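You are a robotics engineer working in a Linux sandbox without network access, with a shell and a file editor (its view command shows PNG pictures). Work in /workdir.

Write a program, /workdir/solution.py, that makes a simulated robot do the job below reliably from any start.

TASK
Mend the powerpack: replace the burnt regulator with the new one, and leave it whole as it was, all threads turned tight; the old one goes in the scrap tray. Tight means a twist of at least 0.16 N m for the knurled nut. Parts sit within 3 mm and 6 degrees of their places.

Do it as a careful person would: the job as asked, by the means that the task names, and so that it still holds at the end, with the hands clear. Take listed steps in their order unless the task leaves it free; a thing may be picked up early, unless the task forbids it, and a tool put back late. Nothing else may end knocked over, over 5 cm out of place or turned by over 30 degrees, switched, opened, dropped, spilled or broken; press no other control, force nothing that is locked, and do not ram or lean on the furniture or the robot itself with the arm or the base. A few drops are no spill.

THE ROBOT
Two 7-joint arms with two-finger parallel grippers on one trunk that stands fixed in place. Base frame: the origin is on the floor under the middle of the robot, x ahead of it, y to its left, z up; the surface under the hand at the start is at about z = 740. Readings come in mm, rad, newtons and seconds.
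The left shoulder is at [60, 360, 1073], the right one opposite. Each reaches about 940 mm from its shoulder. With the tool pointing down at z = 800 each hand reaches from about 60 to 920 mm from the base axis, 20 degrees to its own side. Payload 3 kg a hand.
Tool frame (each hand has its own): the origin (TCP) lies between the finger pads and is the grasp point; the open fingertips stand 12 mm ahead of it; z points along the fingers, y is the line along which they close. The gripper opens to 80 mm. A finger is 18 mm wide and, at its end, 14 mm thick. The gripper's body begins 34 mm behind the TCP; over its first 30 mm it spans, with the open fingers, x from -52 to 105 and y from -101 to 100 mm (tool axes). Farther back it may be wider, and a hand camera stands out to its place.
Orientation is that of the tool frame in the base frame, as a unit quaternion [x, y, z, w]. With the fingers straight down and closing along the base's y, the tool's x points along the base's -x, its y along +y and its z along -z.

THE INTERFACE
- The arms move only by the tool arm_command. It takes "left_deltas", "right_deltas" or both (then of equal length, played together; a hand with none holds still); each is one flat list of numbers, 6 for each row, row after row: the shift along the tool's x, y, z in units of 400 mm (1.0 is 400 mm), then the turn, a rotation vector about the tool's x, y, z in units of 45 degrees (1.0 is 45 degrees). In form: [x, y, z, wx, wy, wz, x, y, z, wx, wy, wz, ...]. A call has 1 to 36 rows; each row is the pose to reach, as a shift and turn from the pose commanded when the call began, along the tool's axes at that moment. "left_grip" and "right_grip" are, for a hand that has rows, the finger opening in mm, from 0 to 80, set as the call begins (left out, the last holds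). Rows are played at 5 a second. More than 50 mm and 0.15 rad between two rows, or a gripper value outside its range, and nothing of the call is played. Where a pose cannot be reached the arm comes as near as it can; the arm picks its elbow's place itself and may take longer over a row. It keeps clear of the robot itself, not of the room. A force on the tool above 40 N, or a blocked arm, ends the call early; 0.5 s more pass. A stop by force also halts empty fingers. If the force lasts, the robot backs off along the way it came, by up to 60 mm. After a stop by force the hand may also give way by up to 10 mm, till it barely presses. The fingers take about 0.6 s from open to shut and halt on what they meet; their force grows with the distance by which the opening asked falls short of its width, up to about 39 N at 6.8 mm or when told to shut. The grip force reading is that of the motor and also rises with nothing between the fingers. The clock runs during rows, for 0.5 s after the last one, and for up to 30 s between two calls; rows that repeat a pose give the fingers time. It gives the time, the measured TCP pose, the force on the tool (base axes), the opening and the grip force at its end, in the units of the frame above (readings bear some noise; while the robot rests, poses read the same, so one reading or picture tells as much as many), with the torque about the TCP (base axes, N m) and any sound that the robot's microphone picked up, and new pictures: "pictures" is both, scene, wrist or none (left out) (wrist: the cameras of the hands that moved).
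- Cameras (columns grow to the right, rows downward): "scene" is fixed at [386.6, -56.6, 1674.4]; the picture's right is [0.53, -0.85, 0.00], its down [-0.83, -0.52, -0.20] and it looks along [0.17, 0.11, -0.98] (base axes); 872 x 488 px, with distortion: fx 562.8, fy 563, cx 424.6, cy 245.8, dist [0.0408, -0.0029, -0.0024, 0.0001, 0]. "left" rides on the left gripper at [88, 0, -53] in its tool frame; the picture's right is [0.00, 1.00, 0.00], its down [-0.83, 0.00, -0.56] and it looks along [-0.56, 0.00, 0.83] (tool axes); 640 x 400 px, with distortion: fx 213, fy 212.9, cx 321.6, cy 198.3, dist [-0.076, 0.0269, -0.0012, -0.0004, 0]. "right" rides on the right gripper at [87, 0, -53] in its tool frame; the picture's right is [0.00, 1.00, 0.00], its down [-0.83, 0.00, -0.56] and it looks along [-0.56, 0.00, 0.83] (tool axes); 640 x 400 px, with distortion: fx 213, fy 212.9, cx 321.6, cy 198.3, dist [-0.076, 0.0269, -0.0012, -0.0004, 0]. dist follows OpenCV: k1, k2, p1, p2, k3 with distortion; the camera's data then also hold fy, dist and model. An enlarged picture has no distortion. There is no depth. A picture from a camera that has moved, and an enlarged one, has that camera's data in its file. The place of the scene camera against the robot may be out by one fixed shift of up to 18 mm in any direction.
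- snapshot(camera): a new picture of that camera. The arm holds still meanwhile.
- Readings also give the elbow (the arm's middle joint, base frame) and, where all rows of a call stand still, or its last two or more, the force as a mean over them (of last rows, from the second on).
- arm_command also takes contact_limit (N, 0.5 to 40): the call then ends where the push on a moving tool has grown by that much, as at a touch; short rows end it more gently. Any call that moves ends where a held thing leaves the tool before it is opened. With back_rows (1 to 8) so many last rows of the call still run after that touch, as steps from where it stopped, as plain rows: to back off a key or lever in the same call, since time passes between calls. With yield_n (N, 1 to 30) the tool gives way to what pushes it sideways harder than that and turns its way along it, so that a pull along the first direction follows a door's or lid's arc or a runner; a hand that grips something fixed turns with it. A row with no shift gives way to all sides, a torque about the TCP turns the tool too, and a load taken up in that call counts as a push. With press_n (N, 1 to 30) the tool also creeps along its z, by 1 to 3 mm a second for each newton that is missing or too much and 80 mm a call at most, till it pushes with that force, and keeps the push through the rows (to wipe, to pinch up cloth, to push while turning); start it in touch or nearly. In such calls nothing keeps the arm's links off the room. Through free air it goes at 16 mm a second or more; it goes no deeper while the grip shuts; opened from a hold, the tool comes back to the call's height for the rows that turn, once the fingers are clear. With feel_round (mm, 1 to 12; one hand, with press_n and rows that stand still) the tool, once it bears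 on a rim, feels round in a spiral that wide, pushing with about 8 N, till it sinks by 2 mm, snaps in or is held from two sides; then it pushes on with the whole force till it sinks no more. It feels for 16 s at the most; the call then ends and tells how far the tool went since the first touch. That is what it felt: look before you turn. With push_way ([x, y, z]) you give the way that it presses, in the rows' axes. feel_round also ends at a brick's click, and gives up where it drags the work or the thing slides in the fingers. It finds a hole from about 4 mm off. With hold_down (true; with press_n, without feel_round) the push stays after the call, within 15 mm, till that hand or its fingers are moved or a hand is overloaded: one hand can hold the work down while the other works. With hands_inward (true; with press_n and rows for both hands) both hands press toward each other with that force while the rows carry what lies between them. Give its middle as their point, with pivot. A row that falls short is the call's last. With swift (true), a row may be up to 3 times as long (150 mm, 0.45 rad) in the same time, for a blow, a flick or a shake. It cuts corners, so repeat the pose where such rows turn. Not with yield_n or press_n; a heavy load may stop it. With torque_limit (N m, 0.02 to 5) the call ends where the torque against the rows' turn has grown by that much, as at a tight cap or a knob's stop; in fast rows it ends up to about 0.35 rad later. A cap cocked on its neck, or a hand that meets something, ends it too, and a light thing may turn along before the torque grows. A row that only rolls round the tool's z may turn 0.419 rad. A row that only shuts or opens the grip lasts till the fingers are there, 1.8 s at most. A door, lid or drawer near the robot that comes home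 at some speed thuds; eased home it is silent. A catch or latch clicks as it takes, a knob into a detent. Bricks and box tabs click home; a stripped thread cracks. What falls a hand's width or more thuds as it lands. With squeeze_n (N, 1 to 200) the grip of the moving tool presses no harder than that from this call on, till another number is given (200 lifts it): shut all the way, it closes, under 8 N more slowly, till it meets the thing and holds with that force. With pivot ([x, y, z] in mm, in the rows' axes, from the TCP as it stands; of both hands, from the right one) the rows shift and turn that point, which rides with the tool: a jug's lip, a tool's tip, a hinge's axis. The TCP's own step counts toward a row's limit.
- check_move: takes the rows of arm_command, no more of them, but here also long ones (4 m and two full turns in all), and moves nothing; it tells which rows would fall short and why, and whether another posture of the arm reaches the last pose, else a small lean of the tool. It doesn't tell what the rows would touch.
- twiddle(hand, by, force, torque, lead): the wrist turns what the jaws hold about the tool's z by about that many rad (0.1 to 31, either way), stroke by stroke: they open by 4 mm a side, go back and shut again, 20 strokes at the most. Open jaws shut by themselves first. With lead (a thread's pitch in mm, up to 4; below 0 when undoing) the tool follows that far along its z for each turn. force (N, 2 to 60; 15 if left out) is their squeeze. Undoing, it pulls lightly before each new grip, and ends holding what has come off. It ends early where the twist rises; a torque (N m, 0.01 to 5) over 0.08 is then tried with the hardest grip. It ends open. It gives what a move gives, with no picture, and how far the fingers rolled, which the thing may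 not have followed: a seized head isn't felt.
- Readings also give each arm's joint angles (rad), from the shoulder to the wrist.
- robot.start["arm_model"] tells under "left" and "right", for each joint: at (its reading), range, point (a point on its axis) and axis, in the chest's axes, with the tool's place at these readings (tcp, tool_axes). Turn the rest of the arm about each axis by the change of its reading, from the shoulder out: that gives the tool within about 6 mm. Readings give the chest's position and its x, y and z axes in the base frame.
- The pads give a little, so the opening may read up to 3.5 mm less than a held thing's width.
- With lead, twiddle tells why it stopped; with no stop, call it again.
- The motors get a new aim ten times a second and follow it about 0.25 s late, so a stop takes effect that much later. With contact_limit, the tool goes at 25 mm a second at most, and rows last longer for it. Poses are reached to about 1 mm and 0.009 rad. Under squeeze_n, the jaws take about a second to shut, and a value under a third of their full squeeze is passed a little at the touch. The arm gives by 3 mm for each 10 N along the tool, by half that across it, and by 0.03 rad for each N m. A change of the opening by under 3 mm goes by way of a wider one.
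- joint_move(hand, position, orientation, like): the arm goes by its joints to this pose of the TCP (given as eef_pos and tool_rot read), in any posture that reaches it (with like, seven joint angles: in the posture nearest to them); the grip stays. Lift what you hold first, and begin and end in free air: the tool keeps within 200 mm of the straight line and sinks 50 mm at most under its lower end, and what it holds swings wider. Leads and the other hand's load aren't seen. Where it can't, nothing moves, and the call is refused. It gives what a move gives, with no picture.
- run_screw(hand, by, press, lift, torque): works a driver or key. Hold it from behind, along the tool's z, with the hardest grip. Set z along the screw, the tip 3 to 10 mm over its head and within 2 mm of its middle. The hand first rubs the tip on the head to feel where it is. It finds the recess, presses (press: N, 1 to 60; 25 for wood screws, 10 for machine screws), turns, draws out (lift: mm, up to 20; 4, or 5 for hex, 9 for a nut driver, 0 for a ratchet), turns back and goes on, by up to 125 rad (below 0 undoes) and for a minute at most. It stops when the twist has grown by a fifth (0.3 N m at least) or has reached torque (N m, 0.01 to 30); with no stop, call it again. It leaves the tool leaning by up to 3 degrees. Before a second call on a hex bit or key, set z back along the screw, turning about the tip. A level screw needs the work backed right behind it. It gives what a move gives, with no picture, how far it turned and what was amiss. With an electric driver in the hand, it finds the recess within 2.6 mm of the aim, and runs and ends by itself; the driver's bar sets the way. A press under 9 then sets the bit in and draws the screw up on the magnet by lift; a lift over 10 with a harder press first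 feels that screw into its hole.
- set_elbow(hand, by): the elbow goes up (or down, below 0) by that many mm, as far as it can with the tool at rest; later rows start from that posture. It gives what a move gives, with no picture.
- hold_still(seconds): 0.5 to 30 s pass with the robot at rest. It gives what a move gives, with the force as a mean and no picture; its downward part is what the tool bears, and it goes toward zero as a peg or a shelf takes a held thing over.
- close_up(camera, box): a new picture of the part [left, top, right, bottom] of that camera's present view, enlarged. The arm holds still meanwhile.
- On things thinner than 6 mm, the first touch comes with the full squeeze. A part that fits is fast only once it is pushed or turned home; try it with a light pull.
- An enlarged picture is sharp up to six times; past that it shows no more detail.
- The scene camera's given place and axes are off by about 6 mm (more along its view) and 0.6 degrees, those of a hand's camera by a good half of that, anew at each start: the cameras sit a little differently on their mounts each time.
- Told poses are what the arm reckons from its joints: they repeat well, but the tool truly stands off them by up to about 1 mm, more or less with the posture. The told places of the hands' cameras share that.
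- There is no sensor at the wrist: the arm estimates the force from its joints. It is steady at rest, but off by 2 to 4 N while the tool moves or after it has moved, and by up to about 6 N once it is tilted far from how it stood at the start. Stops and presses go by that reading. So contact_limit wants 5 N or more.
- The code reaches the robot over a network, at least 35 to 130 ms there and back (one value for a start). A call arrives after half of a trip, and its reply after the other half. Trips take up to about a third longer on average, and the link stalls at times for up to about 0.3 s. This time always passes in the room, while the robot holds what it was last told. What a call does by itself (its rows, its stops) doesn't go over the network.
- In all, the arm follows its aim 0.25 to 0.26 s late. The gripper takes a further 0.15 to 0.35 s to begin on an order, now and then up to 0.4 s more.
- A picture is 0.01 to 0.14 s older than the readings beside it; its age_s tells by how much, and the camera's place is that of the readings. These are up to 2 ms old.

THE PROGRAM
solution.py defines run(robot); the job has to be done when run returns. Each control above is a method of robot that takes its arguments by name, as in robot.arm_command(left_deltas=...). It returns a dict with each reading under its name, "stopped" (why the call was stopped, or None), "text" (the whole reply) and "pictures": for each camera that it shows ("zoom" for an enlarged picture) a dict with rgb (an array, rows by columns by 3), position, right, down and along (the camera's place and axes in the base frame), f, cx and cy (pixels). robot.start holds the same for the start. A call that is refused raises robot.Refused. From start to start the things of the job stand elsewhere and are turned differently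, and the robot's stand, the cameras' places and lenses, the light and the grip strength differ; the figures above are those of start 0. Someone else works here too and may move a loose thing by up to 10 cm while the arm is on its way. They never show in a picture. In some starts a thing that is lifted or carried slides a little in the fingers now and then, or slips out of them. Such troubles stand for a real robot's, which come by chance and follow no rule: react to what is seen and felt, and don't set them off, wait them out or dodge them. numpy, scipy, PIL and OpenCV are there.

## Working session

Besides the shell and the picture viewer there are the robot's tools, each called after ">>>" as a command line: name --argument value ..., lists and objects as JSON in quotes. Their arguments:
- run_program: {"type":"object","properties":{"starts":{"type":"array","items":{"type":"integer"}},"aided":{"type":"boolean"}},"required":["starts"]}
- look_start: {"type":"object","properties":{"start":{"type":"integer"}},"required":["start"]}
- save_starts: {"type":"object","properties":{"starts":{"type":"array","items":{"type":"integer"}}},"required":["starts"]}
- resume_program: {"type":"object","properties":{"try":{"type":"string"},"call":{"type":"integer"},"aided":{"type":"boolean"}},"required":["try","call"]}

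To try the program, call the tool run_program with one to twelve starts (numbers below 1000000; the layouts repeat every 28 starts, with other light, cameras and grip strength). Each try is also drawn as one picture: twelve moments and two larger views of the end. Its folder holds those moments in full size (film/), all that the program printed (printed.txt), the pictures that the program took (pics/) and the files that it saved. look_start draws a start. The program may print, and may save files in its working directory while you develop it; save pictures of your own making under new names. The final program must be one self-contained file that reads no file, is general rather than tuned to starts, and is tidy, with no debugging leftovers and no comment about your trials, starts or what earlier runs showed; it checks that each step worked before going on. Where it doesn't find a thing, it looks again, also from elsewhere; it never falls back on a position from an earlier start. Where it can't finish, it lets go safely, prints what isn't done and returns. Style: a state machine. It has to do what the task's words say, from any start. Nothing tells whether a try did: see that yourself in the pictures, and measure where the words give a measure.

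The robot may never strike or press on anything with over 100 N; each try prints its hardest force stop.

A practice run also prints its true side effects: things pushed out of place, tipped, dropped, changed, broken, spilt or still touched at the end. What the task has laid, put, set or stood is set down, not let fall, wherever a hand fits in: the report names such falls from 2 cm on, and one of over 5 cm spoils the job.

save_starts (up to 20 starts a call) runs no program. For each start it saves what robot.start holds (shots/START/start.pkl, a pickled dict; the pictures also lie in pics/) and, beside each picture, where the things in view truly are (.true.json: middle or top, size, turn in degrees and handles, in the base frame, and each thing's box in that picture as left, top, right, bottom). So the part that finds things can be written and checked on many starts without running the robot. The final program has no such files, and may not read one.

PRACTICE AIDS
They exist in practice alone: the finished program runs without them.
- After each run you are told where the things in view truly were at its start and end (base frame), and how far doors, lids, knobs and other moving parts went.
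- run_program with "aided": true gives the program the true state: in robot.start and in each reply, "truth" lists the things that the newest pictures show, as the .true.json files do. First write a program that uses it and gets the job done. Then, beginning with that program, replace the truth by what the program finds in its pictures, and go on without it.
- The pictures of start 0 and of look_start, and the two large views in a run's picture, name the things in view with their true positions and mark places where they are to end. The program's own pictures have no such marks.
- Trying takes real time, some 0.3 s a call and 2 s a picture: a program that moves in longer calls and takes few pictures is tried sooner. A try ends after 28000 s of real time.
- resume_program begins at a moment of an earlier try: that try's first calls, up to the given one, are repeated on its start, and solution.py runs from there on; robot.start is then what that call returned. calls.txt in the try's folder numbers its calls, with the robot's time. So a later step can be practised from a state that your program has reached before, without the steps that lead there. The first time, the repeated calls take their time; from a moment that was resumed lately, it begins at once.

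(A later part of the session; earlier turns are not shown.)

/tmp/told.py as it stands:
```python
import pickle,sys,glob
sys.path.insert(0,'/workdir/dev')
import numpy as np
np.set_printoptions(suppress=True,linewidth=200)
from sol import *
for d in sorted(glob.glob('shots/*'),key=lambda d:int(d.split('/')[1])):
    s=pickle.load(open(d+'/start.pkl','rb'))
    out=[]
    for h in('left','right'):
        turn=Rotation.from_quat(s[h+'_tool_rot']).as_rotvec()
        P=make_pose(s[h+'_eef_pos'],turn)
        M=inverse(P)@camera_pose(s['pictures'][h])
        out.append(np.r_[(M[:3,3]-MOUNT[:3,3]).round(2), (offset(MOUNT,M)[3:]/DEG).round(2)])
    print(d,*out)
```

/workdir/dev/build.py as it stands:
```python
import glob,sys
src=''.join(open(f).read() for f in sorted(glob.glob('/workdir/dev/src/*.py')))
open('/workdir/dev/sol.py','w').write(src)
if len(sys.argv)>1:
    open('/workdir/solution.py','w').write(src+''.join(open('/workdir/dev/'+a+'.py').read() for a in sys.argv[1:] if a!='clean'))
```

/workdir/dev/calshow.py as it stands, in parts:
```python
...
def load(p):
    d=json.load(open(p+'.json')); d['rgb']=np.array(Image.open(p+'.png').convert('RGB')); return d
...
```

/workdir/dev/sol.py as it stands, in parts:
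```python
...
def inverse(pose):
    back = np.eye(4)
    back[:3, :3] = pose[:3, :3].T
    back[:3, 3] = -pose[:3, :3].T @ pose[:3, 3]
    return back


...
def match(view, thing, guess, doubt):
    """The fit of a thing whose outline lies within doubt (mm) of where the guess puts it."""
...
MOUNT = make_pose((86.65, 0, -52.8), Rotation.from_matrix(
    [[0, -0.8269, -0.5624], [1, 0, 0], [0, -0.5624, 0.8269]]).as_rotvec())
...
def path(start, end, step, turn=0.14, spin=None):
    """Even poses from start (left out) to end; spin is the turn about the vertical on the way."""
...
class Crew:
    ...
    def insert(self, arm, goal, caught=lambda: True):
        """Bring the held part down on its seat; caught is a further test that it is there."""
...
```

```bash
cd /workdir && ls runs | tail -30 | tr '\n' ' '; echo; ls runs/034_start226 | head -30; ls runs/034_start226/pics | head -20; head -30 runs/034_start226/calls.txt | cut -c1-250; head -40 runs/034_start226/log.txt | cut -c1-220
```

```text
041_start279 041_start280 042_start272 042_start281 042_start282 042_start283 042_start284 042_start285 042_start286 042_start287 042_start288 042_start289 042_start290 042_start291 043_start177817 043_start265230 043_start36280 043_start526077 043_start679856 043_start684427 043_start71860 043_start794578 043_start832738 043_start849871 043_start915451 043_start944461 044_start679856 044_start71860 045_start71860 046_start71860 
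calls.txt
film
film.png
gl_129.pkl
gl_146.pkl
gl_148.pkl
gl_166.pkl
gl_170.pkl
gl_174.pkl
gl_175.pkl
gl_176.pkl
gl_183.pkl
gl_185.pkl
gl_196.pkl
gl_198.pkl
gl_200.pkl
gl_211.pkl
gl_213.pkl
gl_226.pkl
gl_228.pkl
gl_241.pkl
gl_243.pkl
gl_256.pkl
gl_258.pkl
gl_260.pkl
gl_261.pkl
gl_262.pkl
gl_266.pkl
gl_269.pkl
gl_271.pkl
000_left.json
000_left.png
000_right.json
000_right.png
000_scene.json
000_scene.png
001_zoom.json
001_zoom.png
002_zoom.json
002_zoom.png
003_left.json
003_left.png
004_right.json
004_right.png
005_zoom.json
005_zoom.png
006_zoom.json
006_zoom.png
007_zoom.json
007_zoom.png
1 0.1 s close_up
2 0.3 s close_up
3 0.4 s snapshot
4 0.5 s snapshot
5 1.8 s close_up
6 2.3 s close_up
7 2.7 s close_up
8 5.2 s arm_command
9 9.8 s arm_command
10 11.4 s arm_command
11 11.4 s close_up
12 11.6 s close_up
13 13.1 s arm_command
14 13.1 s close_up
15 15.0 s arm_command
16 16.2 s arm_command
17 18.2 s arm_command
18 20.2 s arm_command
19 22.2 s arm_command
20 23.0 s arm_command
21 25.2 s arm_command
22 27.2 s arm_command
23 29.2 s arm_command
24 31.2 s arm_command
25 32.0 s arm_command
26 34.1 s arm_command
27 36.1 s arm_command
28 38.0 s arm_command
29 40.1 s arm_command
30 41.0 s arm_command
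   0.0 #0 ===== SURVEY turns 0.00 real 0
   0.0 #1 calibrate left True share 1.00 [0.91 -0.22 -8.95]
   0.0 #2 calibrate right True share 0.98 [-1.19 1.69 1.27]
   0.0 #5 glance cover share 0.84/140  m62 step [2.9 -0.6 -0.4] 1.9 ERR [0.0 3.2 -0.4] yaw 0.2 tilt 0.3/0  
   0.0 #5 spot cover 0.84/62[715 -15 752] ERR [0.0 3.2 -0.4] yaw 0.2 tilt 0.3/0
   0.0 #6 glance new regulator share 1.00/67  m40 step [3.1 -1.9 -0.3] 0.1 ERR [1.4 3.0 -0.3] yaw 0.3 tilt 0.2/0  
   0.0 #6 spot new regulator 1.00/40[543 -26 740] ERR [1.4 3.0 -0.3] yaw 0.3 tilt 0.2/0
   0.0 #7 glance scrap tray share 0.83/41  m18 step [-3.8 3.5 -0.6] 0.1 ERR [-1.6 0.3 -0.6] yaw -0.1 tilt 0.4/0  
   0.0 #7 spot scrap tray 0.83/18[857 124 739] ERR [-1.6 0.3 -0.6] yaw -0.1 tilt 0.4/0
   0.0 #7 ===== MAKE_ROOM turns 0.00 real 15
   0.0 #7 roomier None
   0.0 #7 ===== UNDO_NUT turns 0.00 real 15
   5.2 #8   r 8 {} [304.6 -271.3 1149.9] yaw 150 F [-0.5 -1.3 -0.9] Tz 0.09 gap 80.0 0.0 J[0.2 -1.0 0.1 2.7 0.1 1.5 0.8] E[-158 -392 1314]   
   9.8 #9   l 20 {'left_grip': 32.0} [690.5 44.4 915.7] yaw 22 F [-0.1 0.7 0.4] Tz 0.12 gap 31.9 0.0 J[0.1 0.7 0.4 1.5 -0.3 1.0 -2.1] E[313 294 1269]   
  11.4 #10   l 5 {} [726.6 -5.5 890.2] yaw -18 F [0.8 -0.5 1.1] Tz 0.10 gap 31.9 0.1 J[0.2 1.0 0.5 1.2 -0.5 1.1 -2.8] E[347 267 1197]   
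  11.4 #11 glance cover share 0.65/139  m35 step [1.0 -1.9 -0.5] -0.4 ERR [1.0 1.3 -0.9] yaw -0.2 tilt 0.5/0  
  11.4 #12 glance knurled nut share 0.89/46  m19 step [-0.5 -0.9 -0.0] 0.0 ERR [0.4 0.1 -0.3] yaw 0.0 tilt 0.0/0  REL [0.92 0.37 -0.04 0.03 0.02 -0.00]
  13.1 #13   l 4 {} [726.2 -8.9 840.2] yaw -18 F [-0.1 1.3 0.9] Tz 0.19 gap 31.9 0.1 J[0.2 1.0 0.5 1.2 -0.5 1.1 -2.7] E[355 261 1173]   
  13.1 #14 glance knurled nut share 0.70/47  m9 step [1.0 -0.8 -0.0] 0.0 ERR [1.4 -0.8 -0.4] yaw 0.0 tilt 0.0/0  REL [0.64 1.68 -0.07 0.01 0.02 0.00]
  15.0 #15   l 6 {'contact_limit': 8} [727.5 -10.2 818.9] yaw -18 F [1.1 -1.0 1.7] Tz 0.19 gap 31.9 0.1 J[0.2 1.1 0.5 1.1 -0.5 1.0 -2.7] E[358 259 1160]   
  16.2 #16   l 1 {'squeeze_n': 200, 'left_grip': 0.0} [727.7 -9.7 819.0] yaw -18 F [1.7 0.5 1.7] Tz 0.06 gap 23.2 35.9 J[0.2 1.1 0.5 1.1 -0.5 1.0 -2.7] E[358 259 1161]   
  18.2 #17   l 7 {} [725.4 -9.7 819.8] yaw 137 F [-5.4 2.9 1.6] Tz 0.10 gap 23.2 36.1 J[0.5 1.0 0.0 1.2 -0.0 1.0 -0.2] E[333 214 1176]   
  20.2 #18   l 1 {'left_grip': 32.0} [724.7 -8.8 819.4] yaw 138 F [2.5 -0.7 1.1] Tz 0.08 gap 32.2 0.1 J[0.5 1.0 0.0 1.2 -0.0 1.0 -0.2] E[333 214 1177]   
  22.2 #19   l 7 {} [727.2 -10.1 819.5] yaw -19 F [1.1 -0.7 1.5] Tz 0.02 gap 32.2 0.1 J[0.2 1.1 0.5 1.2 -0.5 1.0 -2.7] E[359 261 1161]   
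  23.0 #20   l 1 {} [727.4 -9.6 819.4] yaw -18 F [1.9 0.0 1.2] Tz 0.03 gap 32.2 0.0 J[0.2 1.1 0.5 1.2 -0.5 1.0 -2.7] E[359 261 1161]   
  25.2 #21   l 1 {'squeeze_n': 25, 'left_grip': 0.0} [727.5 -10.3 819.8] yaw -18 F [-0.4 -2.5 1.4] Tz 0.13 gap 23.2 21.7 J[0.2 1.1 0.5 1.1 -0.5 1.0 -2.7] E[359 260 1159]   
  27.2 #22   l 7 {} [725.9 -9.4 820.5] yaw 137 F [-8.2 1.9 5.0] Tz 0.09 gap 23.2 21.3 J[0.5 1.0 0.1 1.2 -0.1 1.0 -0.2] E[335 216 1176]   
  29.2 #23   l 1 {'left_grip': 32.0} [725.7 -9.2 820.4] yaw 137 F [1.2 -0.9 1.5] Tz 0.04 gap 32.5 0.0 J[0.5 1.0 0.1 1.2 -0.1 1.0 -0.2] E[335 217 1177]   
  31.2 #24   l 7 {} [728.1 -9.9 819.6] yaw -19 F [-0.5 0.0 1.1] Tz 0.06 gap 32.5 0.0 J[0.2 1.1 0.5 1.1 -0.5 1.0 -2.7] E[359 261 1158]   
  32.0 #25   l 1 {} [726.9 -9.5 820.4] yaw -18 F [-0.7 -0.8 1.9] Tz -0.01 gap 32.5 0.2 J[0.2 1.1 0.5 1.1 -0.5 1.0 -2.7] E[359 262 1160]   
  34.1 #26   l 1 {'squeeze_n': 25, 'left_grip': 0.0} [726.8 -9.8 820.5] yaw -18 F [-1.1 -0.1 1.0] Tz 0.07 gap 23.2 21.3 J[0.2 1.1 0.5 1.1 -0.5 1.0 -2.7] E[359 262 1160]   
  36.1 #27   l 7 {} [726.1 -9.3 820.6] yaw 137 F [-5.4 2.3 3.1] Tz 0.08 gap 23.2 21.0 J[0.5 1.0 0.1 1.2 -0.1 1.0 -0.2] E[336 217 1175]   
  38.0 #28   l 1 {'left_grip': 32.0} [726.1 -9.3 820.6] yaw 137 F [0.0 0.7 -0.3] Tz 0.11 gap 32.2 0.0 J[0.5 1.0 0.1 1.2 -0.1 1.0 -0.2] E[335 217 1175]   
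  40.1 #29   l 7 {} [727.6 -9.4 819.8] yaw -18 F [-1.2 -0.1 0.7] Tz 0.11 gap 32.2 0.1 J[0.2 1.1 0.5 1.1 -0.5 1.0 -2.7] E[360 262 1159]   
  41.0 #30   l 1 {} [727.5 -9.5 819.7] yaw -18 F [-1.2 -0.1 -0.2] Tz 0.10 gap 32.2 0.0 J[0.2 1.1 0.5 1.1 -0.5 1.0 -2.7] E[360 262 1159]   
  42.7 #31   l 1 {'squeeze_n': 25, 'left_grip': 0.0} [727.5 -9.8 819.8] yaw -18 F [0.4 -0.4 0.6] Tz 0.08 gap 22.9 21.1 J[0.2 1.1 0.5 1.1 -0.5 1.0 -2.7] E[360 262 1159]   
  44.7 #32   l 7 {} [726.0 -9.5 820.4] yaw 137 F [-8.1 4.6 3.9] Tz 0.03 gap 22.9 21.6 J[0.5 1.0 0.1 1.2 -0.1 1.0 -0.2] E[336 218 1175]   
  47.0 #33   l 1 {'left_grip': 32.0} [725.9 -9.4 820.3] yaw 138 F [0.5 -0.2 0.9] Tz 0.06 gap 31.9 0.1 J[0.5 1.0 0.1 1.2 -0.1 1.0 -0.2] E[336 218 1175]   
  49.0 #34   l 7 {} [727.4 -9.4 820.2] yaw -19 F [-0.4 0.1 0.7] Tz 0.05 gap 31.9 0.0 J[0.2 1.1 0.5 1.1 -0.5 1.0 -2.7] E[360 263 1158]   
  50.0 #35   l 1 {} [727.6 -9.7 821.3] yaw -18 F [0.5 -0.5 1.3] Tz 0.02 gap 31.9 0.1 J[0.2 1.1 0.5 1.1 -0.5 1.0 -2.7] E[360 263 1159]   
```

>>> save_starts --starts '[679856,71860]'

```text
shots/679856: start.pkl, pics/000_scene.true.json, pics/000_right.true.json, pics/000_left.true.json
shots/71860: start.pkl, pics/000_scene.true.json, pics/000_right.true.json, pics/000_left.true.json
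```

```bash
cd /workdir && python3 /tmp/told.py | tail -2; cat > /tmp/t2.py <<'E'
import json,sys,re,glob
sys.path.insert(0,'/workdir/dev')
import numpy as np
np.set_printoptions(suppress=True,linewidth=200,precision=2)
from sol import *
d=sys.argv[1]
L=open(d+'/log.txt').read().split('\n')
calls=[l.split() for l in open(d+'/calls.txt')]
last={}; pos={}
for l in L:
    m=re.match(r'\s*[\d.]+ #(\d+)\s+([lr]) \d+ \{.*?\} \[(\S+) (\S+) (\S+)\] yaw (\S+)',l)
    if m: pos[int(m.group(1))]=(m.group(2),np.array([float(m.group(i)) for i in(3,4,5)]))
k=0; out=[]
for c in calls:
    n=int(c[0])
    if n in pos: last=pos[n]
    if c[3] in('close_up','snapshot'):
        k+=1
        f=glob.glob(d+'/pics/%03d_*.json'%k)[0]
        j=json.load(open(f))
        if not last: continue
        R=np.array([j['right'],j['down'],j['along']]).T
        cam=np.eye(4);cam[:3,:3]=R;cam[:3,3]=j['position']
        tool=cam@inverse(MOUNT)
        e=tool[:3,:3].T@(tool[:3,3]-last[1])
        if np.abs(e).max()<8: out.append((last[0],e))
for h in 'lr':
    a=np.array([e for hh,e in out if hh==h])
    if len(a): print(d,h,len(a),'median',np.median(a,0),'std',a.std(0), 'max',np.abs(a-np.median(a,0)).max(0))
E
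python3 /tmp/t2.py runs/034_start226; python3 /tmp/t2.py runs/044_start679856; python3 /tmp/t2.py runs/044_start71860; cat runs/034_start226/pics/000_left.json runs/034_start226/pics/003_left.json
```

```text
shots/71860 [ 0.05 -0.23 -0.3   0.08 -0.03 -0.05] [-0.25 -0.1  -0.4   0.03  0.05 -0.02]
shots/679856 [ 0.14  0.2  -0.17  0.04  0.01  0.03] [-0.13  0.3  -0.28 -0.08  0.08  0.03]
{"position": [469.8, 250.0, 1073.2], "right": [-0.001, 1.0, -0.0005], "down": [0.8264, 0.0011, 0.5631], "along": [0.5631, 0.0002, -0.8264], "f": 213.0, "cx": 321.6, "cy": 198.3, "fy": 212.9, "dist": [-0.076, 0.0269, -0.0012, -0.0004, 0], "model": "radial", "age_s": 0.031}{"position": [469.9, 249.8, 1073.3], "right": [-0.0003, 1.0, -0.0004], "down": [0.8264, 0.0005, 0.5631], "along": [0.5631, -0.0001, -0.8264], "f": 213.0, "cx": 321.6, "cy": 198.3, "fy": 212.9, "dist": [-0.076, 0.0269, -0.0012, -0.0004, 0], "model": "radial", "age_s": 0.029}Traceback (most recent call last):
  File "/tmp/t2.py", line 19, in <module>
    f=glob.glob(d+'/pics/%03d_*.json'%k)[0]
      ~~~~~~~~~~~~~~~~~~~~~~~~~~~~~~~~~~^^^
IndexError: list index out of range
Traceback (most recent call last):
  File "/tmp/t2.py", line 19, in <module>
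    f=glob.glob(d+'/pics/%03d_*.json'%k)[0]
      ~~~~~~~~~~~~~~~~~~~~~~~~~~~~~~~~~~^^^
IndexError: list index out of range
Traceback (most recent call last):
  File "/tmp/t2.py", line 19, in <module>
    f=glob.glob(d+'/pics/%03d_*.json'%k)[0]
      ~~~~~~~~~~~~~~~~~~~~~~~~~~~~~~~~~~^^^
IndexError: list index out of range
```

```bash
cd /workdir && ls runs/034_start226/pics | wc -l; ls runs/034_start226/pics | tail -5; grep -c "close_up\|snapshot" runs/034_start226/calls.txt; sed -i "s|f=glob.glob(d+'/pics/%03d_\*.json'%k)\[0\]|f=(glob.glob(d+'/pics/%03d_*.json'%k)+[None])[0]\n        if not f: continue|" /tmp/t2.py; python3 /tmp/t2.py runs/034_start226; python3 /tmp/t2.py runs/044_start679856; python3 /tmp/t2.py runs/044_start71860; python3 - <<'E'
import pickle
s=pickle.load(open('/workdir/shots/226/start.pkl','rb'))
print(s['left_eef_pos'],s['left_tool_rot'],s['pictures']['left']['position'], s['arm_model']['left']['tcp'], s['chest position'])
print(s['text'][:1500])
E
```

```text
274
555_zoom.png
557_zoom.json
557_zoom.png
561_zoom.json
561_zoom.png
134
runs/044_start71860 l 4 median [0.66 0.15 0.36] std [0.24 0.1  0.27] max [0.54 0.24 0.59]
[554.6, 250.3, 1023.8] [0.0, 1.0, 0.0, 0.0] [ 469.8  250.  1073.2] [554.5, 249.9, -49.0] [-0.0, 0.2, 1072.8]
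clock: 0.0
left_eef_pos: [554.6, 250.3, 1023.8]
left_tool_rot: [0.0, 1.0, 0.0, 0.0]
left_wrist_force: [0.0, 0.0, 0.0]
left_ft_torque: [0.0, 0.0, 0.0]
left_finger_gap: 80.0
left_gripper_force: 0.0
left_joint angles: [0.094, -0.068, 0.124, 2.276, 0.01, 0.932, 0.211]
left_elbow: [119.1, 344.1, 1394.0]
right_eef_pos: [496.1, -177.2, 1055.5]
right_tool_rot: [0.0, 1.0, 0.0, 0.0]
right_wrist_force: [0.0, 0.0, 0.0]
right_ft_torque: [0.0, 0.0, 0.0]
right_finger_gap: 80.0
right_gripper_force: 0.2
right_joint angles: [0.283, -0.206, 0.11, 2.342, 0.026, 1.004, 0.375]
right_elbow: [73.0, -347.0, 1399.0]
chest position: [-0.0, 0.2, 1072.8]
chest axes: [[1.0, 0.0004, 0.0], [-0.0004, 1.0, 0.0], [0.0, 0.0, 1.0]]
```

```bash
cd /workdir && sed -i "s|k+=1|k=n|" /tmp/t2.py; python3 /tmp/t2.py runs/034_start226; python3 /tmp/t2.py runs/044_start679856; python3 /tmp/t2.py runs/044_start71860; grep -n "calibrate" runs/044_start679856/log.txt runs/044_start71860/log.txt
```

```text
runs/034_start226 l 1 median [-5.04  0.66  5.42] std [0. 0. 0.] max [0. 0. 0.]
runs/034_start226 r 7 median [ 1.36 -0.55 -0.74] std [2.42 1.47 1.36] max [4.3  4.1  2.19]
runs/044_start679856 r 5 median [0.79 0.63 0.55] std [2.44 0.28 0.92] max [3.21 0.48 1.39]
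runs/044_start71860 l 7 median [0.66 0.15 0.31] std [0.19 0.08 0.21] max [0.55 0.24 0.54]
runs/044_start679856/log.txt:2:   0.0 #1 calibrate left True share 1.00 [1.61 -0.80 -4.04]
runs/044_start679856/log.txt:3:   0.0 #2 calibrate right True share 1.00 [-2.13 -0.88 -0.98]
runs/044_start71860/log.txt:2:   0.0 #1 calibrate left True share 0.98 [-3.44 1.92 -7.70]
runs/044_start71860/log.txt:3:   0.0 #2 calibrate right True share 1.00 [1.52 0.84 -8.66]
```

```bash
cd /workdir && grep "close_up\|snapshot" runs/034_start226/calls.txt | awk '{print $1}' | tr '\n' ' '; echo; ls runs/034_start226/pics/*.json | sed 's|.*/||; s|_.*||' | tr '\n' ' '
```

```text
1 2 3 4 5 6 7 11 12 14 100 102 104 109 111 113 118 120 122 127 129 130 132 134 136 139 141 143 145 146 148 153 155 159 161 166 167 168 169 170 171 172 173 174 175 176 178 179 180 181 183 185 189 196 198 200 204 211 213 217 226 228 232 241 243 247 256 258 259 260 261 262 265 266 269 271 275 282 284 288 295 297 301 308 310 314 321 323 327 335 337 341 348 350 354 361 363 367 374 376 380 388 390 391 392 395 396 398 400 404 411 413 417 425 427 431 439 441 445 452 454 458 466 468 472 479 481 485 493 495 499 506 508 512 
000 000 000 001 002 003 004 005 006 007 013 014 016 122 125 127 133 135 137 143 145 148 153 155 156 159 161 163 167 169 171 173 174 176 182 184 188 191 196 197 198 199 200 201 202 203 204 205 206 208 209 210 211 214 216 220 228 230 232 236 244 246 250 260 262 267 277 279 283 293 295 296 297 298 299 302 303 306 308 313 320 322 327 334 336 340 348 350 354 361 364 368 376 378 383 390 392 396 404 406 410 417 419 423 432 434 435 436 439 440 442 444 449 456 458 462 471 473 477 485 487 492 499 501 505 514 516 520 527 529 533 541 544 548 555 557 561 
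```

```bash
cd /workdir && python3 - <<'E'
s=open('/tmp/t2.py').read()
s=s.replace("k=n","k+=1").replace("f=(glob.glob(d+'/pics/%03d_*.json'%k)+[None])[0]","f=(sorted(glob.glob(d+'/pics/*.json'))[3:]+[None]*99)[k-1]")
open('/tmp/t2.py','w').write(s)
E
python3 /tmp/t2.py runs/034_start226; python3 /tmp/t2.py runs/044_start679856; python3 /tmp/t2.py runs/044_start71860;  for d in runs/042_start28[1-6]; do python3 /tmp/t2.py $d; done
```

```text
runs/034_start226 l 50 median [-2.3  -0.01  3.5 ] std [0.24 0.25 0.36] max [0.83 0.65 0.93]
runs/034_start226 r 77 median [ 0.1  -0.24 -0.18] std [0.41 0.34 0.2 ] max [1.01 0.96 0.55]
runs/044_start679856 l 18 median [0.08 0.01 0.05] std [0.34 0.19 0.26] max [0.83 0.49 0.52]
runs/044_start679856 r 99 median [-0.32  0.16 -0.31] std [0.34 0.33 0.21] max [1.45 0.84 0.62]
runs/044_start71860 l 79 median [-0.03 -0.03  0.09] std [0.26 0.17 0.23] max [0.71 0.5  0.7 ]
runs/042_start281 l 70 median [ 0.04 -0.09  0.1 ] std [0.25 0.3  0.29] max [0.92 1.14 0.78]
runs/042_start282 l 59 median [0.05 0.01 0.17] std [0.24 0.25 0.24] max [0.71 0.63 1.06]
runs/042_start282 r 20 median [-0.    0.38 -0.31] std [0.24 0.35 0.22] max [0.59 0.68 0.41]
runs/042_start283 r 66 median [-0.32  0.09 -0.19] std [0.29 0.31 0.23] max [1.26 0.82 0.81]
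runs/042_start284 l 72 median [-0.07 -0.05 -0.06] std [0.26 0.24 0.29] max [0.71 0.97 1.11]
runs/042_start284 r 11 median [ 0.05 -0.21 -0.47] std [0.19 0.27 0.36] max [0.44 0.42 0.83]
runs/042_start285 l 9 median [ 0.39 -0.27  0.16] std [0.34 0.34 0.43] max [0.73 1.01 0.88]
runs/042_start285 r 57 median [ 0.11 -0.4  -0.06] std [0.26 0.21 0.27] max [0.85 0.53 0.76]
runs/042_start286 l 28 median [ 0.06 -0.18  0.26] std [0.23 0.25 0.3 ] max [0.61 0.58 0.61]
runs/042_start286 r 50 median [ 0.25 -0.16 -0.22] std [0.27 0.38 0.29] max [0.86 0.99 1.2 ]
```

```bash
cd /workdir && python3 dev/build.py hook nutlog && awk 'length>118' dev/sol.py | wc -l
```

```text
0
```

>>> run_program --starts '[679856,71860,226,257,258,230,112,292,293,294,295,296]' --aided true

```text
start 679856: the program ran to its end; ended at 602 s after 447 calls; force stops 1, the hardest at 40 N; side effects: none; picture: runs/048_start679856/film.png
truly, at the start (base frame, mm): powerpack base middle [752.0, -119.0, 776.0], turned -148.0 degrees; new regulator middle [662.0, 55.0, 748.0], turned 88.0 degrees; powerpack cover middle [752.0, -118.0, 785.0], turned -148.0 degrees; knurled nut middle [764.0, -111.0, 812.0], turned -148.0 degrees; scrap top [824.0, 159.0, 744.0], turned -135.0 degrees; scrap tray middle [824.0, 159.0, 752.0], turned -135.0 degrees
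truly, at the end (base frame, mm): powerpack base middle [753.0, -119.0, 776.0], turned -147.0 degrees; new regulator middle [714.0, -144.0, 769.0], turned -147.0 degrees; powerpack cover middle [753.0, -119.0, 785.0], turned -147.0 degrees; knurled nut middle [764.0, -111.0, 812.0], turned 154.0 degrees; burnt regulator middle [810.0, 147.0, 752.0], turned 135.0 degrees; scrap top [824.0, 159.0, 744.0], turned -135.0 degrees
The powerpack is mended.

start 71860: the program ran to its end; ended at 497 s after 370 calls; force stops 0; side effects: none; picture: runs/048_start71860/film.png
truly, at the start (base frame, mm): powerpack base middle [703.0, -6.0, 776.0], turned -140.0 degrees; new regulator middle [579.0, 14.0, 748.0], turned -2.0 degrees; powerpack cover middle [703.0, -6.0, 785.0], turned -140.0 degrees; knurled nut middle [714.0, 3.0, 812.0], turned -140.0 degrees; scrap top [824.0, 159.0, 744.0], turned -135.0 degrees
truly, at the end (base frame, mm): powerpack base middle [703.0, -6.0, 776.0], turned -140.0 degrees; new regulator middle [668.0, -36.0, 769.0], turned -141.0 degrees; heat sink middle [668.0, -36.0, 788.0], turned -141.0 degrees; powerpack cover middle [703.0, -6.0, 785.0], turned -140.0 degrees; knurled nut middle [714.0, 3.0, 812.0], turned -161.0 degrees; burnt regulator middle [810.0, 147.0, 752.0], turned 135.0 degrees; scrap top [824.0, 159.0, 744.0], turned -135.0 degrees
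Setback while trying to seat the cover: the cover has slipped from the fingers.
The powerpack is mended.

start 226: the program ran to its end; ended at 529 s after 360 calls; force stops 0; side effects: none; picture: runs/048_start226/film.png
truly, at the start (base frame, mm): powerpack base middle [715.0, -18.0, 776.0], turned -141.0 degrees; new regulator middle [542.0, -29.0, 748.0], turned -128.0 degrees; powerpack cover middle [715.0, -18.0, 785.0], turned -141.0 degrees; knurled nut middle [726.0, -9.0, 812.0], turned -141.0 degrees; scrap top [859.0, 124.0, 744.0], turned -135.0 degrees; scrap tray middle [859.0, 124.0, 752.0], turned -135.0 degrees
truly, at the end (base frame, mm): powerpack base middle [715.0, -18.0, 776.0], turned -141.0 degrees; new regulator middle [680.0, -47.0, 769.0], turned -141.0 degrees; powerpack cover middle [716.0, -17.0, 785.0], turned -141.0 degrees; knurled nut middle [726.0, -9.0, 812.0], turned -156.0 degrees; burnt regulator middle [852.0, 117.0, 752.0], turned 134.0 degrees; scrap top [859.0, 124.0, 744.0], turned -135.0 degrees
The powerpack is mended.

start 257: the program ran to its end; ended at 25 s after 61 calls; force stops 0; side effects: none; picture: runs/048_start257/film.png
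truly, at the start (base frame, mm): powerpack base middle [729.0, -59.0, 776.0], turned -150.0 degrees; new regulator middle [596.0, -151.0, 748.0], turned -89.0 degrees; powerpack cover middle [729.0, -59.0, 785.0], turned -150.0 degrees; knurled nut middle [741.0, -52.0, 812.0], turned -150.0 degrees; scrap top [859.0, 124.0, 744.0], turned -135.0 degrees
truly, at the end (base frame, mm): powerpack base middle [729.0, -59.0, 776.0], turned -150.0 degrees; new regulator middle [596.0, -151.0, 748.0], turned -89.0 degrees; powerpack cover middle [729.0, -59.0, 785.0], turned -150.0 degrees; knurled nut middle [741.0, -52.0, 812.0], turned -150.0 degrees; scrap top [859.0, 124.0, 744.0], turned -135.0 degrees
Setback while trying to undo the nut and lay it aside: no hand can turn the nut where the pack stands.
Setback while trying to undo the nut and lay it aside: no hand can turn the nut where the pack stands.
Setback while trying to undo the nut and lay it aside: no hand can turn the nut where the pack stands.
Setback while trying to undo the nut and lay it aside: no hand can turn the nut where the pack stands.
Setback while trying to undo the nut and lay it aside: no hand can turn the nut where the pack stands.
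Setback while trying to undo the nut and lay it aside: no hand can turn the nut where the pack stands.
Setback while trying to undo the nut and lay it aside: no hand can turn the nut where the pack stands.
Setback while trying to undo the nut and lay it aside: no hand can turn the nut where the pack stands.
Setback while trying to undo the nut and lay it aside: no hand can turn the nut where the pack stands.
Not done: undo the nut and lay it aside; lay the cover aside; lay the heat sink aside; put the burnt regulator in the scrap tray; seat the new regulator; seat the heat sink; seat the cover; start the nut on its thread; turn the nut tight.

start 258: the program ran to its end; ended at 576 s after 379 calls; force stops 0; side effects: none; picture: runs/048_start258/film.png
truly, at the start (base frame, mm): powerpack base middle [650.0, 21.0, 776.0], turned -110.0 degrees; new regulator middle [676.0, -219.0, 748.0], turned -114.0 degrees; powerpack cover middle [650.0, 21.0, 785.0], turned -110.0 degrees; knurled nut middle [655.0, 34.0, 812.0], turned -110.0 degrees; scrap top [859.0, 124.0, 744.0], turned -135.0 degrees; scrap tray middle [859.0, 124.0, 752.0], turned -135.0 degrees
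truly, at the end (base frame, mm): powerpack base middle [650.0, 21.0, 776.0], turned -111.0 degrees; new regulator middle [634.0, -22.0, 769.0], turned -111.0 degrees; powerpack cover middle [650.0, 21.0, 785.0], turned -111.0 degrees; knurled nut middle [655.0, 34.0, 812.0], turned -79.0 degrees; burnt regulator middle [844.0, 113.0, 752.0], turned -46.0 degrees; scrap top [859.0, 124.0, 744.0], turned -135.0 degrees
The powerpack is mended.

start 230: the program ran to its end; ended at 578 s after 408 calls; force stops 0; side effects: none; picture: runs/048_start230/film.png
truly, at the start (base frame, mm): powerpack base middle [650.0, 20.0, 776.0], turned -110.0 degrees; new regulator middle [676.0, -220.0, 748.0], turned -114.0 degrees; powerpack cover middle [650.0, 20.0, 785.0], turned -110.0 degrees; knurled nut middle [655.0, 33.0, 812.0], turned -110.0 degrees; scrap top [859.0, 124.0, 744.0], turned -135.0 degrees; scrap tray middle [859.0, 124.0, 752.0], turned -135.0 degrees
truly, at the end (base frame, mm): powerpack base middle [650.0, 19.0, 776.0], turned -110.0 degrees; new regulator middle [634.0, -24.0, 769.0], turned -110.0 degrees; powerpack cover middle [650.0, 20.0, 785.0], turned -110.0 degrees; knurled nut middle [655.0, 33.0, 812.0], turned -67.0 degrees; burnt regulator middle [845.0, 111.0, 752.0], turned -46.0 degrees; scrap top [859.0, 124.0, 744.0], turned -135.0 degrees
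Setback while trying to lay the cover aside: the cover has slipped from the fingers.
Setback while trying to seat the cover: the cover was not where it had been seen.
The powerpack is mended.

start 112: the program ran to its end; ended at 646 s after 509 calls; force stops 0; side effects: none; picture: runs/048_start112/film.png
truly, at the start (base frame, mm): powerpack base middle [741.0, -23.0, 776.0], turned -160.0 degrees; new regulator middle [471.0, 40.0, 748.0], turned -61.0 degrees; powerpack cover middle [741.0, -23.0, 785.0], turned -160.0 degrees; knurled nut middle [755.0, -19.0, 812.0], turned -160.0 degrees; scrap top [639.0, 126.0, 744.0], turned -7.0 degrees; scrap tray middle [639.0, 126.0, 752.0], turned -7.0 degrees
truly, at the end (base frame, mm): powerpack base middle [741.0, -24.0, 776.0], turned -160.0 degrees; new regulator middle [697.0, -40.0, 769.0], turned -160.0 degrees; powerpack cover middle [741.0, -25.0, 785.0], turned -160.0 degrees; knurled nut middle [754.0, -20.0, 812.0], turned 171.0 degrees; burnt regulator middle [637.0, 126.0, 752.0], turned 173.0 degrees; scrap top [639.0, 126.0, 744.0], turned -7.0 degrees
The powerpack is mended.

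start 292: the program ran to its end; ended at 487 s after 352 calls; force stops 0; side effects: none; picture: runs/048_start292/film.png
truly, at the start (base frame, mm): powerpack base middle [703.0, -6.0, 776.0], turned -140.0 degrees; new regulator middle [579.0, 14.0, 748.0], turned -2.0 degrees; powerpack cover middle [703.0, -6.0, 785.0], turned -140.0 degrees; knurled nut middle [714.0, 3.0, 812.0], turned -140.0 degrees; scrap top [824.0, 159.0, 744.0], turned -135.0 degrees
truly, at the end (base frame, mm): powerpack base middle [702.0, -7.0, 776.0], turned -140.0 degrees; new regulator middle [667.0, -36.0, 769.0], turned -140.0 degrees; heat sink middle [667.0, -36.0, 788.0], turned -140.0 degrees; powerpack cover middle [702.0, -7.0, 785.0], turned -140.0 degrees; knurled nut middle [713.0, 2.0, 812.0], turned 173.0 degrees; burnt regulator middle [816.0, 153.0, 752.0], turned -150.0 degrees; scrap top [824.0, 159.0, 744.0], turned -135.0 degrees
Setback while trying to seat the new regulator: the new regulator has slipped from the fingers.
The powerpack is mended.

start 293: the program ran to its end; ended at 484 s after 352 calls; force stops 0; side effects: none; picture: runs/048_start293/film.png
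truly, at the start (base frame, mm): powerpack base middle [629.0, -95.0, 776.0], turned -95.0 degrees; new regulator middle [475.0, 11.0, 748.0], turned 175.0 degrees; powerpack cover middle [629.0, -95.0, 785.0], turned -95.0 degrees; knurled nut middle [630.0, -81.0, 812.0], turned -95.0 degrees; scrap top [737.0, 113.0, 744.0], turned -3.0 degrees; scrap tray middle [737.0, 113.0, 752.0], turned -3.0 degrees
truly, at the end (base frame, mm): powerpack base middle [629.0, -95.0, 776.0], turned -95.0 degrees; new regulator middle [625.0, -141.0, 769.0], turned -95.0 degrees; powerpack cover middle [629.0, -96.0, 785.0], turned -95.0 degrees; knurled nut middle [630.0, -82.0, 812.0], turned -126.0 degrees; burnt regulator middle [734.0, 114.0, 752.0], turned -3.0 degrees; scrap top [737.0, 113.0, 744.0], turned -3.0 degrees
The powerpack is mended.

start 294: the program ran to its end; ended at 557 s after 383 calls; force stops 0; side effects: none; picture: runs/048_start294/film.png
truly, at the start (base frame, mm): powerpack base middle [656.0, -43.0, 776.0], turned -83.0 degrees; new regulator middle [474.0, -26.0, 748.0], turned 139.0 degrees; powerpack cover middle [656.0, -43.0, 785.0], turned -83.0 degrees; knurled nut middle [654.0, -29.0, 812.0], turned -83.0 degrees; scrap top [788.0, 195.0, 744.0], turned -135.0 degrees
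truly, at the end (base frame, mm): powerpack base middle [656.0, -43.0, 776.0], turned -83.0 degrees; new regulator middle [662.0, -89.0, 769.0], turned -83.0 degrees; powerpack cover middle [657.0, -44.0, 785.0], turned -83.0 degrees; knurled nut middle [654.0, -29.0, 812.0], turned -74.0 degrees; burnt regulator middle [787.0, 193.0, 752.0], turned 45.0 degrees; scrap top [788.0, 195.0, 744.0], turned -135.0 degrees
Setback while trying to seat the cover: the cover was not where it had been seen.
The powerpack is mended.

start 295: the program ran to its end; ended at 560 s after 366 calls; force stops 0; side effects: none; picture: runs/048_start295/film.png
truly, at the start (base frame, mm): powerpack base middle [703.0, -92.0, 776.0], turned -150.0 degrees; new regulator middle [608.0, -14.0, 748.0], turned -167.0 degrees; powerpack cover middle [703.0, -92.0, 785.0], turned -150.0 degrees; knurled nut middle [715.0, -85.0, 812.0], turned -150.0 degrees; scrap top [824.0, 159.0, 744.0], turned -135.0 degrees; scrap tray middle [824.0, 159.0, 752.0], turned -135.0 degrees
truly, at the end (base frame, mm): powerpack base middle [702.0, -92.0, 776.0], turned -150.0 degrees; new regulator middle [662.0, -116.0, 769.0], turned -150.0 degrees; powerpack cover middle [702.0, -92.0, 785.0], turned -150.0 degrees; knurled nut middle [714.0, -85.0, 812.0], turned 158.0 degrees; burnt regulator middle [816.0, 152.0, 752.0], turned -151.0 degrees; scrap top [824.0, 159.0, 744.0], turned -135.0 degrees
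The powerpack is mended.

start 296: the program ran to its end; ended at 593 s after 424 calls; force stops 0; side effects: none; picture: runs/048_start296/film.png
truly, at the start (base frame, mm): powerpack base middle [752.0, -119.0, 776.0], turned -148.0 degrees; new regulator middle [662.0, 55.0, 748.0], turned 88.0 degrees; powerpack cover middle [752.0, -118.0, 785.0], turned -148.0 degrees; knurled nut middle [764.0, -111.0, 812.0], turned -148.0 degrees; scrap top [824.0, 159.0, 744.0], turned -135.0 degrees; scrap tray middle [824.0, 159.0, 752.0], turned -135.0 degrees
truly, at the end (base frame, mm): powerpack base middle [753.0, -118.0, 776.0], turned -146.0 degrees; new regulator middle [715.0, -143.0, 769.0], turned -146.0 degrees; powerpack cover middle [753.0, -118.0, 785.0], turned -146.0 degrees; knurled nut middle [764.0, -110.0, 812.0], turned -168.0 degrees; burnt regulator middle [814.0, 151.0, 752.0], turned -135.0 degrees; scrap top [824.0, 159.0, 744.0], turned -135.0 degrees
The powerpack is mended.
```

```bash
cd /workdir; head -60 runs/048_start257/log.txt | cut -c1-230; python3 dev/sum.py runs/048_start* | grep -v "no hand can turn" | cut -c1-230
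```

```text
   0.0 #0 ===== SURVEY turns 0.00 real 0
   0.0 #1 calibrate left True share 1.00 [-3.12 0.02 0.25]
   0.0 #2 calibrate right True share 1.00 [1.71 1.77 -2.78]
   0.0 #5 glance cover share 0.96/130  m73 step [1.0 -0.3 2.3] 0.4 ERR [1.5 0.9 2.3] yaw 0.3 tilt 0.5/0  
   0.0 #5 spot cover 0.96/73[731 -58 754] ERR [1.5 0.9 2.3] yaw 0.3 tilt 0.5/0
   0.0 #6 glance new regulator share 1.00/67  m40 step [-0.4 0.0 0.3] 0.9 ERR [1.4 0.2 0.3] yaw -0.2 tilt 0.1/0  
   0.0 #6 spot new regulator 1.00/40[597 -151 740] ERR [1.4 0.2 0.3] yaw -0.2 tilt 0.1/0
   0.0 #7 glance scrap tray share 0.57/44  m6 step [-8.2 -9.0 -0.0] 0.3   
   0.0 #8 glance scrap tray share 0.95/44  m24 step [-7.5 4.7 -0.4] -0.0   
   0.0 #8 spot scrap tray 0.57/6[866 132 740] 0.95/24[856 123 740] 
   0.0 #8 ===== MAKE_ROOM turns 0.00 real 12
   0.0 #8 roomier None
   0.0 #8 ===== UNDO_NUT turns 0.00 real 14
   0.0 #8 !!!!! SETBACK no hand can turn the nut where the pack stands
   0.0 #8 ===== UNDO_NUT turns 0.00 real 14
   0.0 #8 !!!!! SETBACK no hand can turn the nut where the pack stands
   0.0 #11 glance new regulator share 1.00/67  m40 step [-0.4 0.0 0.3] 0.9 ERR [1.4 0.2 0.3] yaw -0.2 tilt 0.1/0  
   0.0 #11 spot new regulator 1.00/40[597 -151 740] ERR [1.4 0.2 0.3] yaw -0.2 tilt 0.1/0
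   0.0 #14 glance scrap tray share 0.55/44  m6 step [-7.9 -8.6 -0.1] 0.4   
   0.0 #15 glance scrap tray share 0.93/44  m23 step [-5.3 2.6 -0.4] -0.0   
   0.0 #15 spot scrap tray 0.55/6[866 133 740] 0.93/23[856 123 740] 
   0.0 #15 ===== UNDO_NUT turns 0.00 real 31
   0.0 #15 !!!!! SETBACK no hand can turn the nut where the pack stands
   0.0 #18 glance new regulator share 1.00/67  m40 step [-0.4 0.0 0.3] 0.9 ERR [1.4 0.2 0.3] yaw -0.2 tilt 0.1/0  
   0.0 #18 spot new regulator 1.00/40[597 -151 740] ERR [1.4 0.2 0.3] yaw -0.2 tilt 0.1/0
   0.0 #21 glance scrap tray share 0.59/44  m7 step [-7.9 -8.6 -0.1] 0.4   
   0.0 #22 glance scrap tray share 0.93/44  m23 step [-5.4 2.6 -0.4] -0.0   
   0.0 #22 spot scrap tray 0.59/7[866 133 740] 0.93/23[856 123 740] 
   0.0 #22 ===== UNDO_NUT turns 0.00 real 45
   0.0 #22 !!!!! SETBACK no hand can turn the nut where the pack stands
   0.0 #25 glance new regulator share 1.00/67  m40 step [-0.4 0.0 0.3] 0.9 ERR [1.4 0.2 0.3] yaw -0.2 tilt 0.1/0  
   0.0 #25 spot new regulator 1.00/40[597 -151 740] ERR [1.4 0.2 0.3] yaw -0.2 tilt 0.1/0
   0.0 #28 glance scrap tray share 0.57/44  m7 step [-7.7 -8.4 -0.1] 0.4   
   0.0 #29 glance scrap tray share 0.93/44  m23 step [-5.4 2.6 -0.4] -0.0   
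   0.0 #29 spot scrap tray 0.57/7[866 133 740] 0.93/23[856 123 740] 
   0.0 #29 ===== UNDO_NUT turns 0.00 real 62
   0.0 #29 !!!!! SETBACK no hand can turn the nut where the pack stands
   0.0 #32 glance new regulator share 1.00/67  m40 step [-0.4 0.0 0.3] 0.9 ERR [1.4 0.2 0.3] yaw -0.2 tilt 0.1/0  
   0.0 #32 spot new regulator 1.00/40[597 -151 740] ERR [1.4 0.2 0.3] yaw -0.2 tilt 0.1/0
   0.0 #35 glance scrap tray share 0.52/44  m5 step [-7.9 -8.6 -0.1] 0.4   
   0.0 #36 glance scrap tray share 0.93/44  m23 step [-5.3 2.6 -0.4] -0.0   
   0.0 #36 spot scrap tray 0.52/5[866 133 740] 0.93/23[856 123 740] 
   0.0 #36 ===== UNDO_NUT turns 0.00 real 76
   0.0 #36 !!!!! SETBACK no hand can turn the nut where the pack stands
   0.0 #39 glance new regulator share 1.00/67  m40 step [-0.4 0.0 0.3] 0.9 ERR [1.4 0.2 0.3] yaw -0.2 tilt 0.1/0  
   0.0 #39 spot new regulator 1.00/40[597 -151 740] ERR [1.4 0.2 0.3] yaw -0.2 tilt 0.1/0
   0.0 #42 glance scrap tray share 0.57/44  m6 step [-6.0 -6.8 -0.1] 0.3   
   0.0 #43 glance scrap tray share 0.95/44  m24 step [-5.4 2.6 -0.4] -0.0   
   0.0 #43 spot scrap tray 0.57/6[866 132 740] 0.95/24[856 123 740] 
   0.0 #43 ===== UNDO_NUT turns 0.00 real 88
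   0.0 #43 !!!!! SETBACK no hand can turn the nut where the pack stands
   0.0 #46 glance new regulator share 1.00/67  m40 step [-0.4 0.0 0.3] 0.9 ERR [1.4 0.2 0.3] yaw -0.2 tilt 0.1/0  
   0.0 #46 spot new regulator 1.00/40[597 -151 740] ERR [1.4 0.2 0.3] yaw -0.2 tilt 0.1/0
   0.0 #49 glance scrap tray share 0.55/44  m6 step [-8.0 -8.8 -0.1] 0.3   
   0.0 #50 glance scrap tray share 0.95/44  m24 step [-3.2 4.7 -0.3] -0.0   
   0.0 #50 spot scrap tray 0.55/6[866 133 740] 0.95/24[856 123 740] 
   0.0 #50 ===== UNDO_NUT turns 0.00 real 97
   0.0 #50 !!!!! SETBACK no hand can turn the nut where the pack stands
   0.0 #53 glance new regulator share 1.00/67  m40 step [-0.4 0.0 0.3] 0.9 ERR [1.4 0.2 0.3] yaw -0.2 tilt 0.1/0  
   0.0 #53 spot new regulator 1.00/40[597 -151 740] ERR [1.4 0.2 0.3] yaw -0.2 tilt 0.1/0
### 048_start112  645.6 #509 END real 1438
   SURVEY #9 glance scrap tray share 0.16/44 NONE m-11 step [0.1 1.0 0.1] 0.9 ERR [63.4 -6.9 0.1] yaw 0.2 tilt 0.0/0
   SURVEY #10 glance scrap tray share 0.23/44 NONE m-9 step [-0.9 3.6 0.1] -13.7 ERR [-60.6 9.0 0.1] yaw 0.6 tilt 0.1/0
   SURVEY #11 glance scrap tray share 0.26/34 NONE m-5 step [-0.1 -0.7 0.1] 0.7 ERR [-68.3 9.0 0.1] yaw -0.0 tilt 0.0/0
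   SURVEY #12 glance scrap tray share 0.00/44 NONE m-inf step [-0.2 0.2 -0.0] 1.4 ERR [71.7 13.5 -0.0] yaw 38.2 tilt 0.0/0
   FIT_NEW #261 lower new regulator height 24.2 off [0.3 0.6 24.2 0.1 -0.1 0.0]
   FIT_NEW #265 lower new regulator height 25.1 off [-1.0 0.3 25.1 -0.2 0.3 0.0]
   FIT_NEW #270 load new regulator share 0.64/61 step [-0.0 -0.0 0.0] [0.0 -0.0 -0.0] ERR [-0.1 -0.5 0.1] yaw 0.7 tilt 0.2/0
   elbow 999 set_elbow 4
### 048_start226  528.5 #360 END real 1186
   elbow 999 set_elbow 4
### 048_start230  577.8 #408 END real 1240
   SURVEY #8 glance scrap tray share 0.00/44 NONE m-inf step [0.0 0.0 0.0] 0.0 ERR [55.3 41.6 0.0] yaw 0.0 tilt 0.0/0
   SURVEY #9 glance scrap tray share 0.00/44 NONE m-inf step [0.0 0.0 0.0] 0.0 ERR [-48.6 -37.0 0.0] yaw 157.5 tilt 0.0/0
   SURVEY #10 glance scrap tray share 0.00/6 NONE m-inf step [1.0 1.5 0.0] -0.9 ERR [-0.9 -1.5 0.0] yaw -0.9 tilt 0.0/0
   LIFT_COVER #117 !!!!! SETBACK the cover has slipped from the fingers
   LIFT_COVER #117 load cover share 1.00/130 step [0.0 0.0 0.0] [0.0 0.0 0.0] ERR [-4.4 5.8 82.4] yaw 0.5 tilt 0.2/5
   LIFT_COVER #121 glance cover share 0.49/142 NONE m12 step [-2.8 -10.5 6.2] 1.4 ERR [-1.2 -3.4 6.2] yaw -0.0 tilt 2.1/5
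   LIFT_COVER #122 glance cover share 0.26/144 NONE m-24 step [-8.5 -1.5 -2.9] 2.8 ERR [3.7 29.0 -14.9] yaw 1.3 tilt 2.7/5
   LIFT_COVER #123 glance cover share 0.22/37 NONE m-7 step [-2.4 2.6 2.7] -2.0 ERR [-9.4 111.5 -9.3] yaw -115.9 tilt 1.7/5
   FIT_NEW #195 TRUTH moved powerpack cover [794.0, -71.0, 773.0] 159.0 -> [740.0, -131.0, 773.0] 160.0 0
   FIT_COVER #240 glance cover share 0.05/140 NONE m-49 step [-2.1 -5.2 0.0] -0.7 ERR [52.6 54.5 0.2] yaw -1.6 tilt 0.0/0
   FIT_COVER #242 !!!!! SETBACK the cover was not where it had been seen
   START_NUT #263 plan knurled nut left turn 15 lean 0 skew 0 cost 19 RELAY [591 -163 740]
   elbow 999 set_elbow 7
### 048_start257   25.2 #61 END real 113
   elbow 999 set_elbow 2
### 048_start258  575.9 #379 END real 1265
   START_NUT #235 plan knurled nut left turn 15 lean 0 skew 0 cost 19 RELAY [584 -160 740]
   elbow 999 set_elbow 7
### 048_start292  486.5 #352 END real 1152
   FIT_NEW #182 !!!!! SETBACK the new regulator has slipped from the fingers
   elbow 999 set_elbow 2
### 048_start293  484.2 #352 END real 1122
   elbow 999 set_elbow 4
### 048_start294  557.1 #383 END real 1217
   FIT_NEW #182 TRUTH moved powerpack cover [558.0, -174.0, 773.0] 127.0 -> [514.0, -163.0, 773.0] 128.0 0
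   FIT_COVER #232 glance cover share 0.08/144 NONE m-47 step [-7.7 2.1 -0.5] 6.2 ERR [37.0 -8.5 -0.2] yaw 5.7 tilt 0.2/0
   FIT_COVER #234 !!!!! SETBACK the cover was not where it had been seen
   elbow 999 set_elbow 5
### 048_start295  559.4 #366 END real 1244
   elbow 999 set_elbow 4
### 048_start296  593.0 #424 END real 1317
   MAKE_ROOM #8 roomier [9 -41 0 0 0 0]
   elbow 999 set_elbow 4
### 048_start679856  602.1 #447 END real 1367
   SURVEY #8 glance scrap tray share 0.00/10 NONE m-inf step [0.0 0.0 0.0] 0.0 ERR [-15.8 -10.5 0.0] yaw 0.2 tilt 0.0/0
   SURVEY #9 glance scrap tray share 0.00/44 NONE m-inf step [0.0 0.0 0.0] 0.0 ERR [51.8 44.9 0.0] yaw 0.2 tilt 0.0/0
   SURVEY #10 glance scrap tray share 0.11/44 NONE m-13 step [1.4 -1.4 0.0] 7.0 ERR [-44.0 -46.0 0.0] yaw 179.8 tilt 0.0/0
   MAKE_ROOM #10 roomier [9 -41 0 0 0 15]
   MAKE_ROOM #14 glance cover share 1.00/140 m84 step [-2.3 2.5 -3.7] 0.0 ERR [-1.2 0.9 -2.5] yaw 0.2 tilt 0.3/0
   LIFT_COVER #136 load cover share 1.00/105 step [-0.1 0.1 0.1] [0.1 0.0 -0.0] ERR [-1.2 -0.6 2.7] yaw -0.4 tilt 0.3/1
   LIFT_COVER #137 lower cover height 1.7 off [-0.3 -0.3 1.8 0.2 0.1 -0.1]
   SCRAP_OLD #162 plan burnt regulator right turn 0 lean 0 skew 0 cost 26 RELAY [624 119 740]
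   FIT_NEW #206 plan new regulator left turn 0 lean 0 skew 0 cost 20 RELAY [670 74 740]
   FIT_NEW #241 glance powerpack base share 0.98/46 m27 step [-2.0 -2.2 0.4] 0.0 ERR [-1.9 -2.9 0.4] yaw -0.3 tilt 0.5/0 load
   FIT_NEW #244 lower new regulator height 24.5 off [0.5 0.2 24.5 0.1 -0.0 -0.1]
   FIT_NEW #248 lower new regulator height 25.5 off [-1.0 0.6 25.6 0.1 -0.0 -0.0]
   START_NUT #320 lower knurled nut height 2.2 off [-0.4 0.4 2.2 0.1 0.4 -0.0]
   elbow 999 set_elbow 4
### 048_start71860  497.4 #370 END real 1157
   SURVEY #14 glance scrap tray share 0.14/44 NONE m-12 step [-2.0 0.5 0.0] 0.3 ERR [46.7 48.4 0.0] yaw 0.3 tilt 0.0/0
   SURVEY #15 glance scrap tray share 0.14/44 NONE m-12 step [0.4 -0.5 0.1] 6.4 ERR [-46.2 -43.9 0.1] yaw 179.0 tilt 0.0/0
   FIT_COVER #225 !!!!! SETBACK the cover has slipped from the fingers
   FIT_COVER #225 load cover share 1.00/109 step [0.0 0.0 0.0] [0.0 0.0 0.0] ERR [20.9 -0.2 94.4] yaw -3.0 tilt 0.1/0
   elbow 999 set_elbow 2
```

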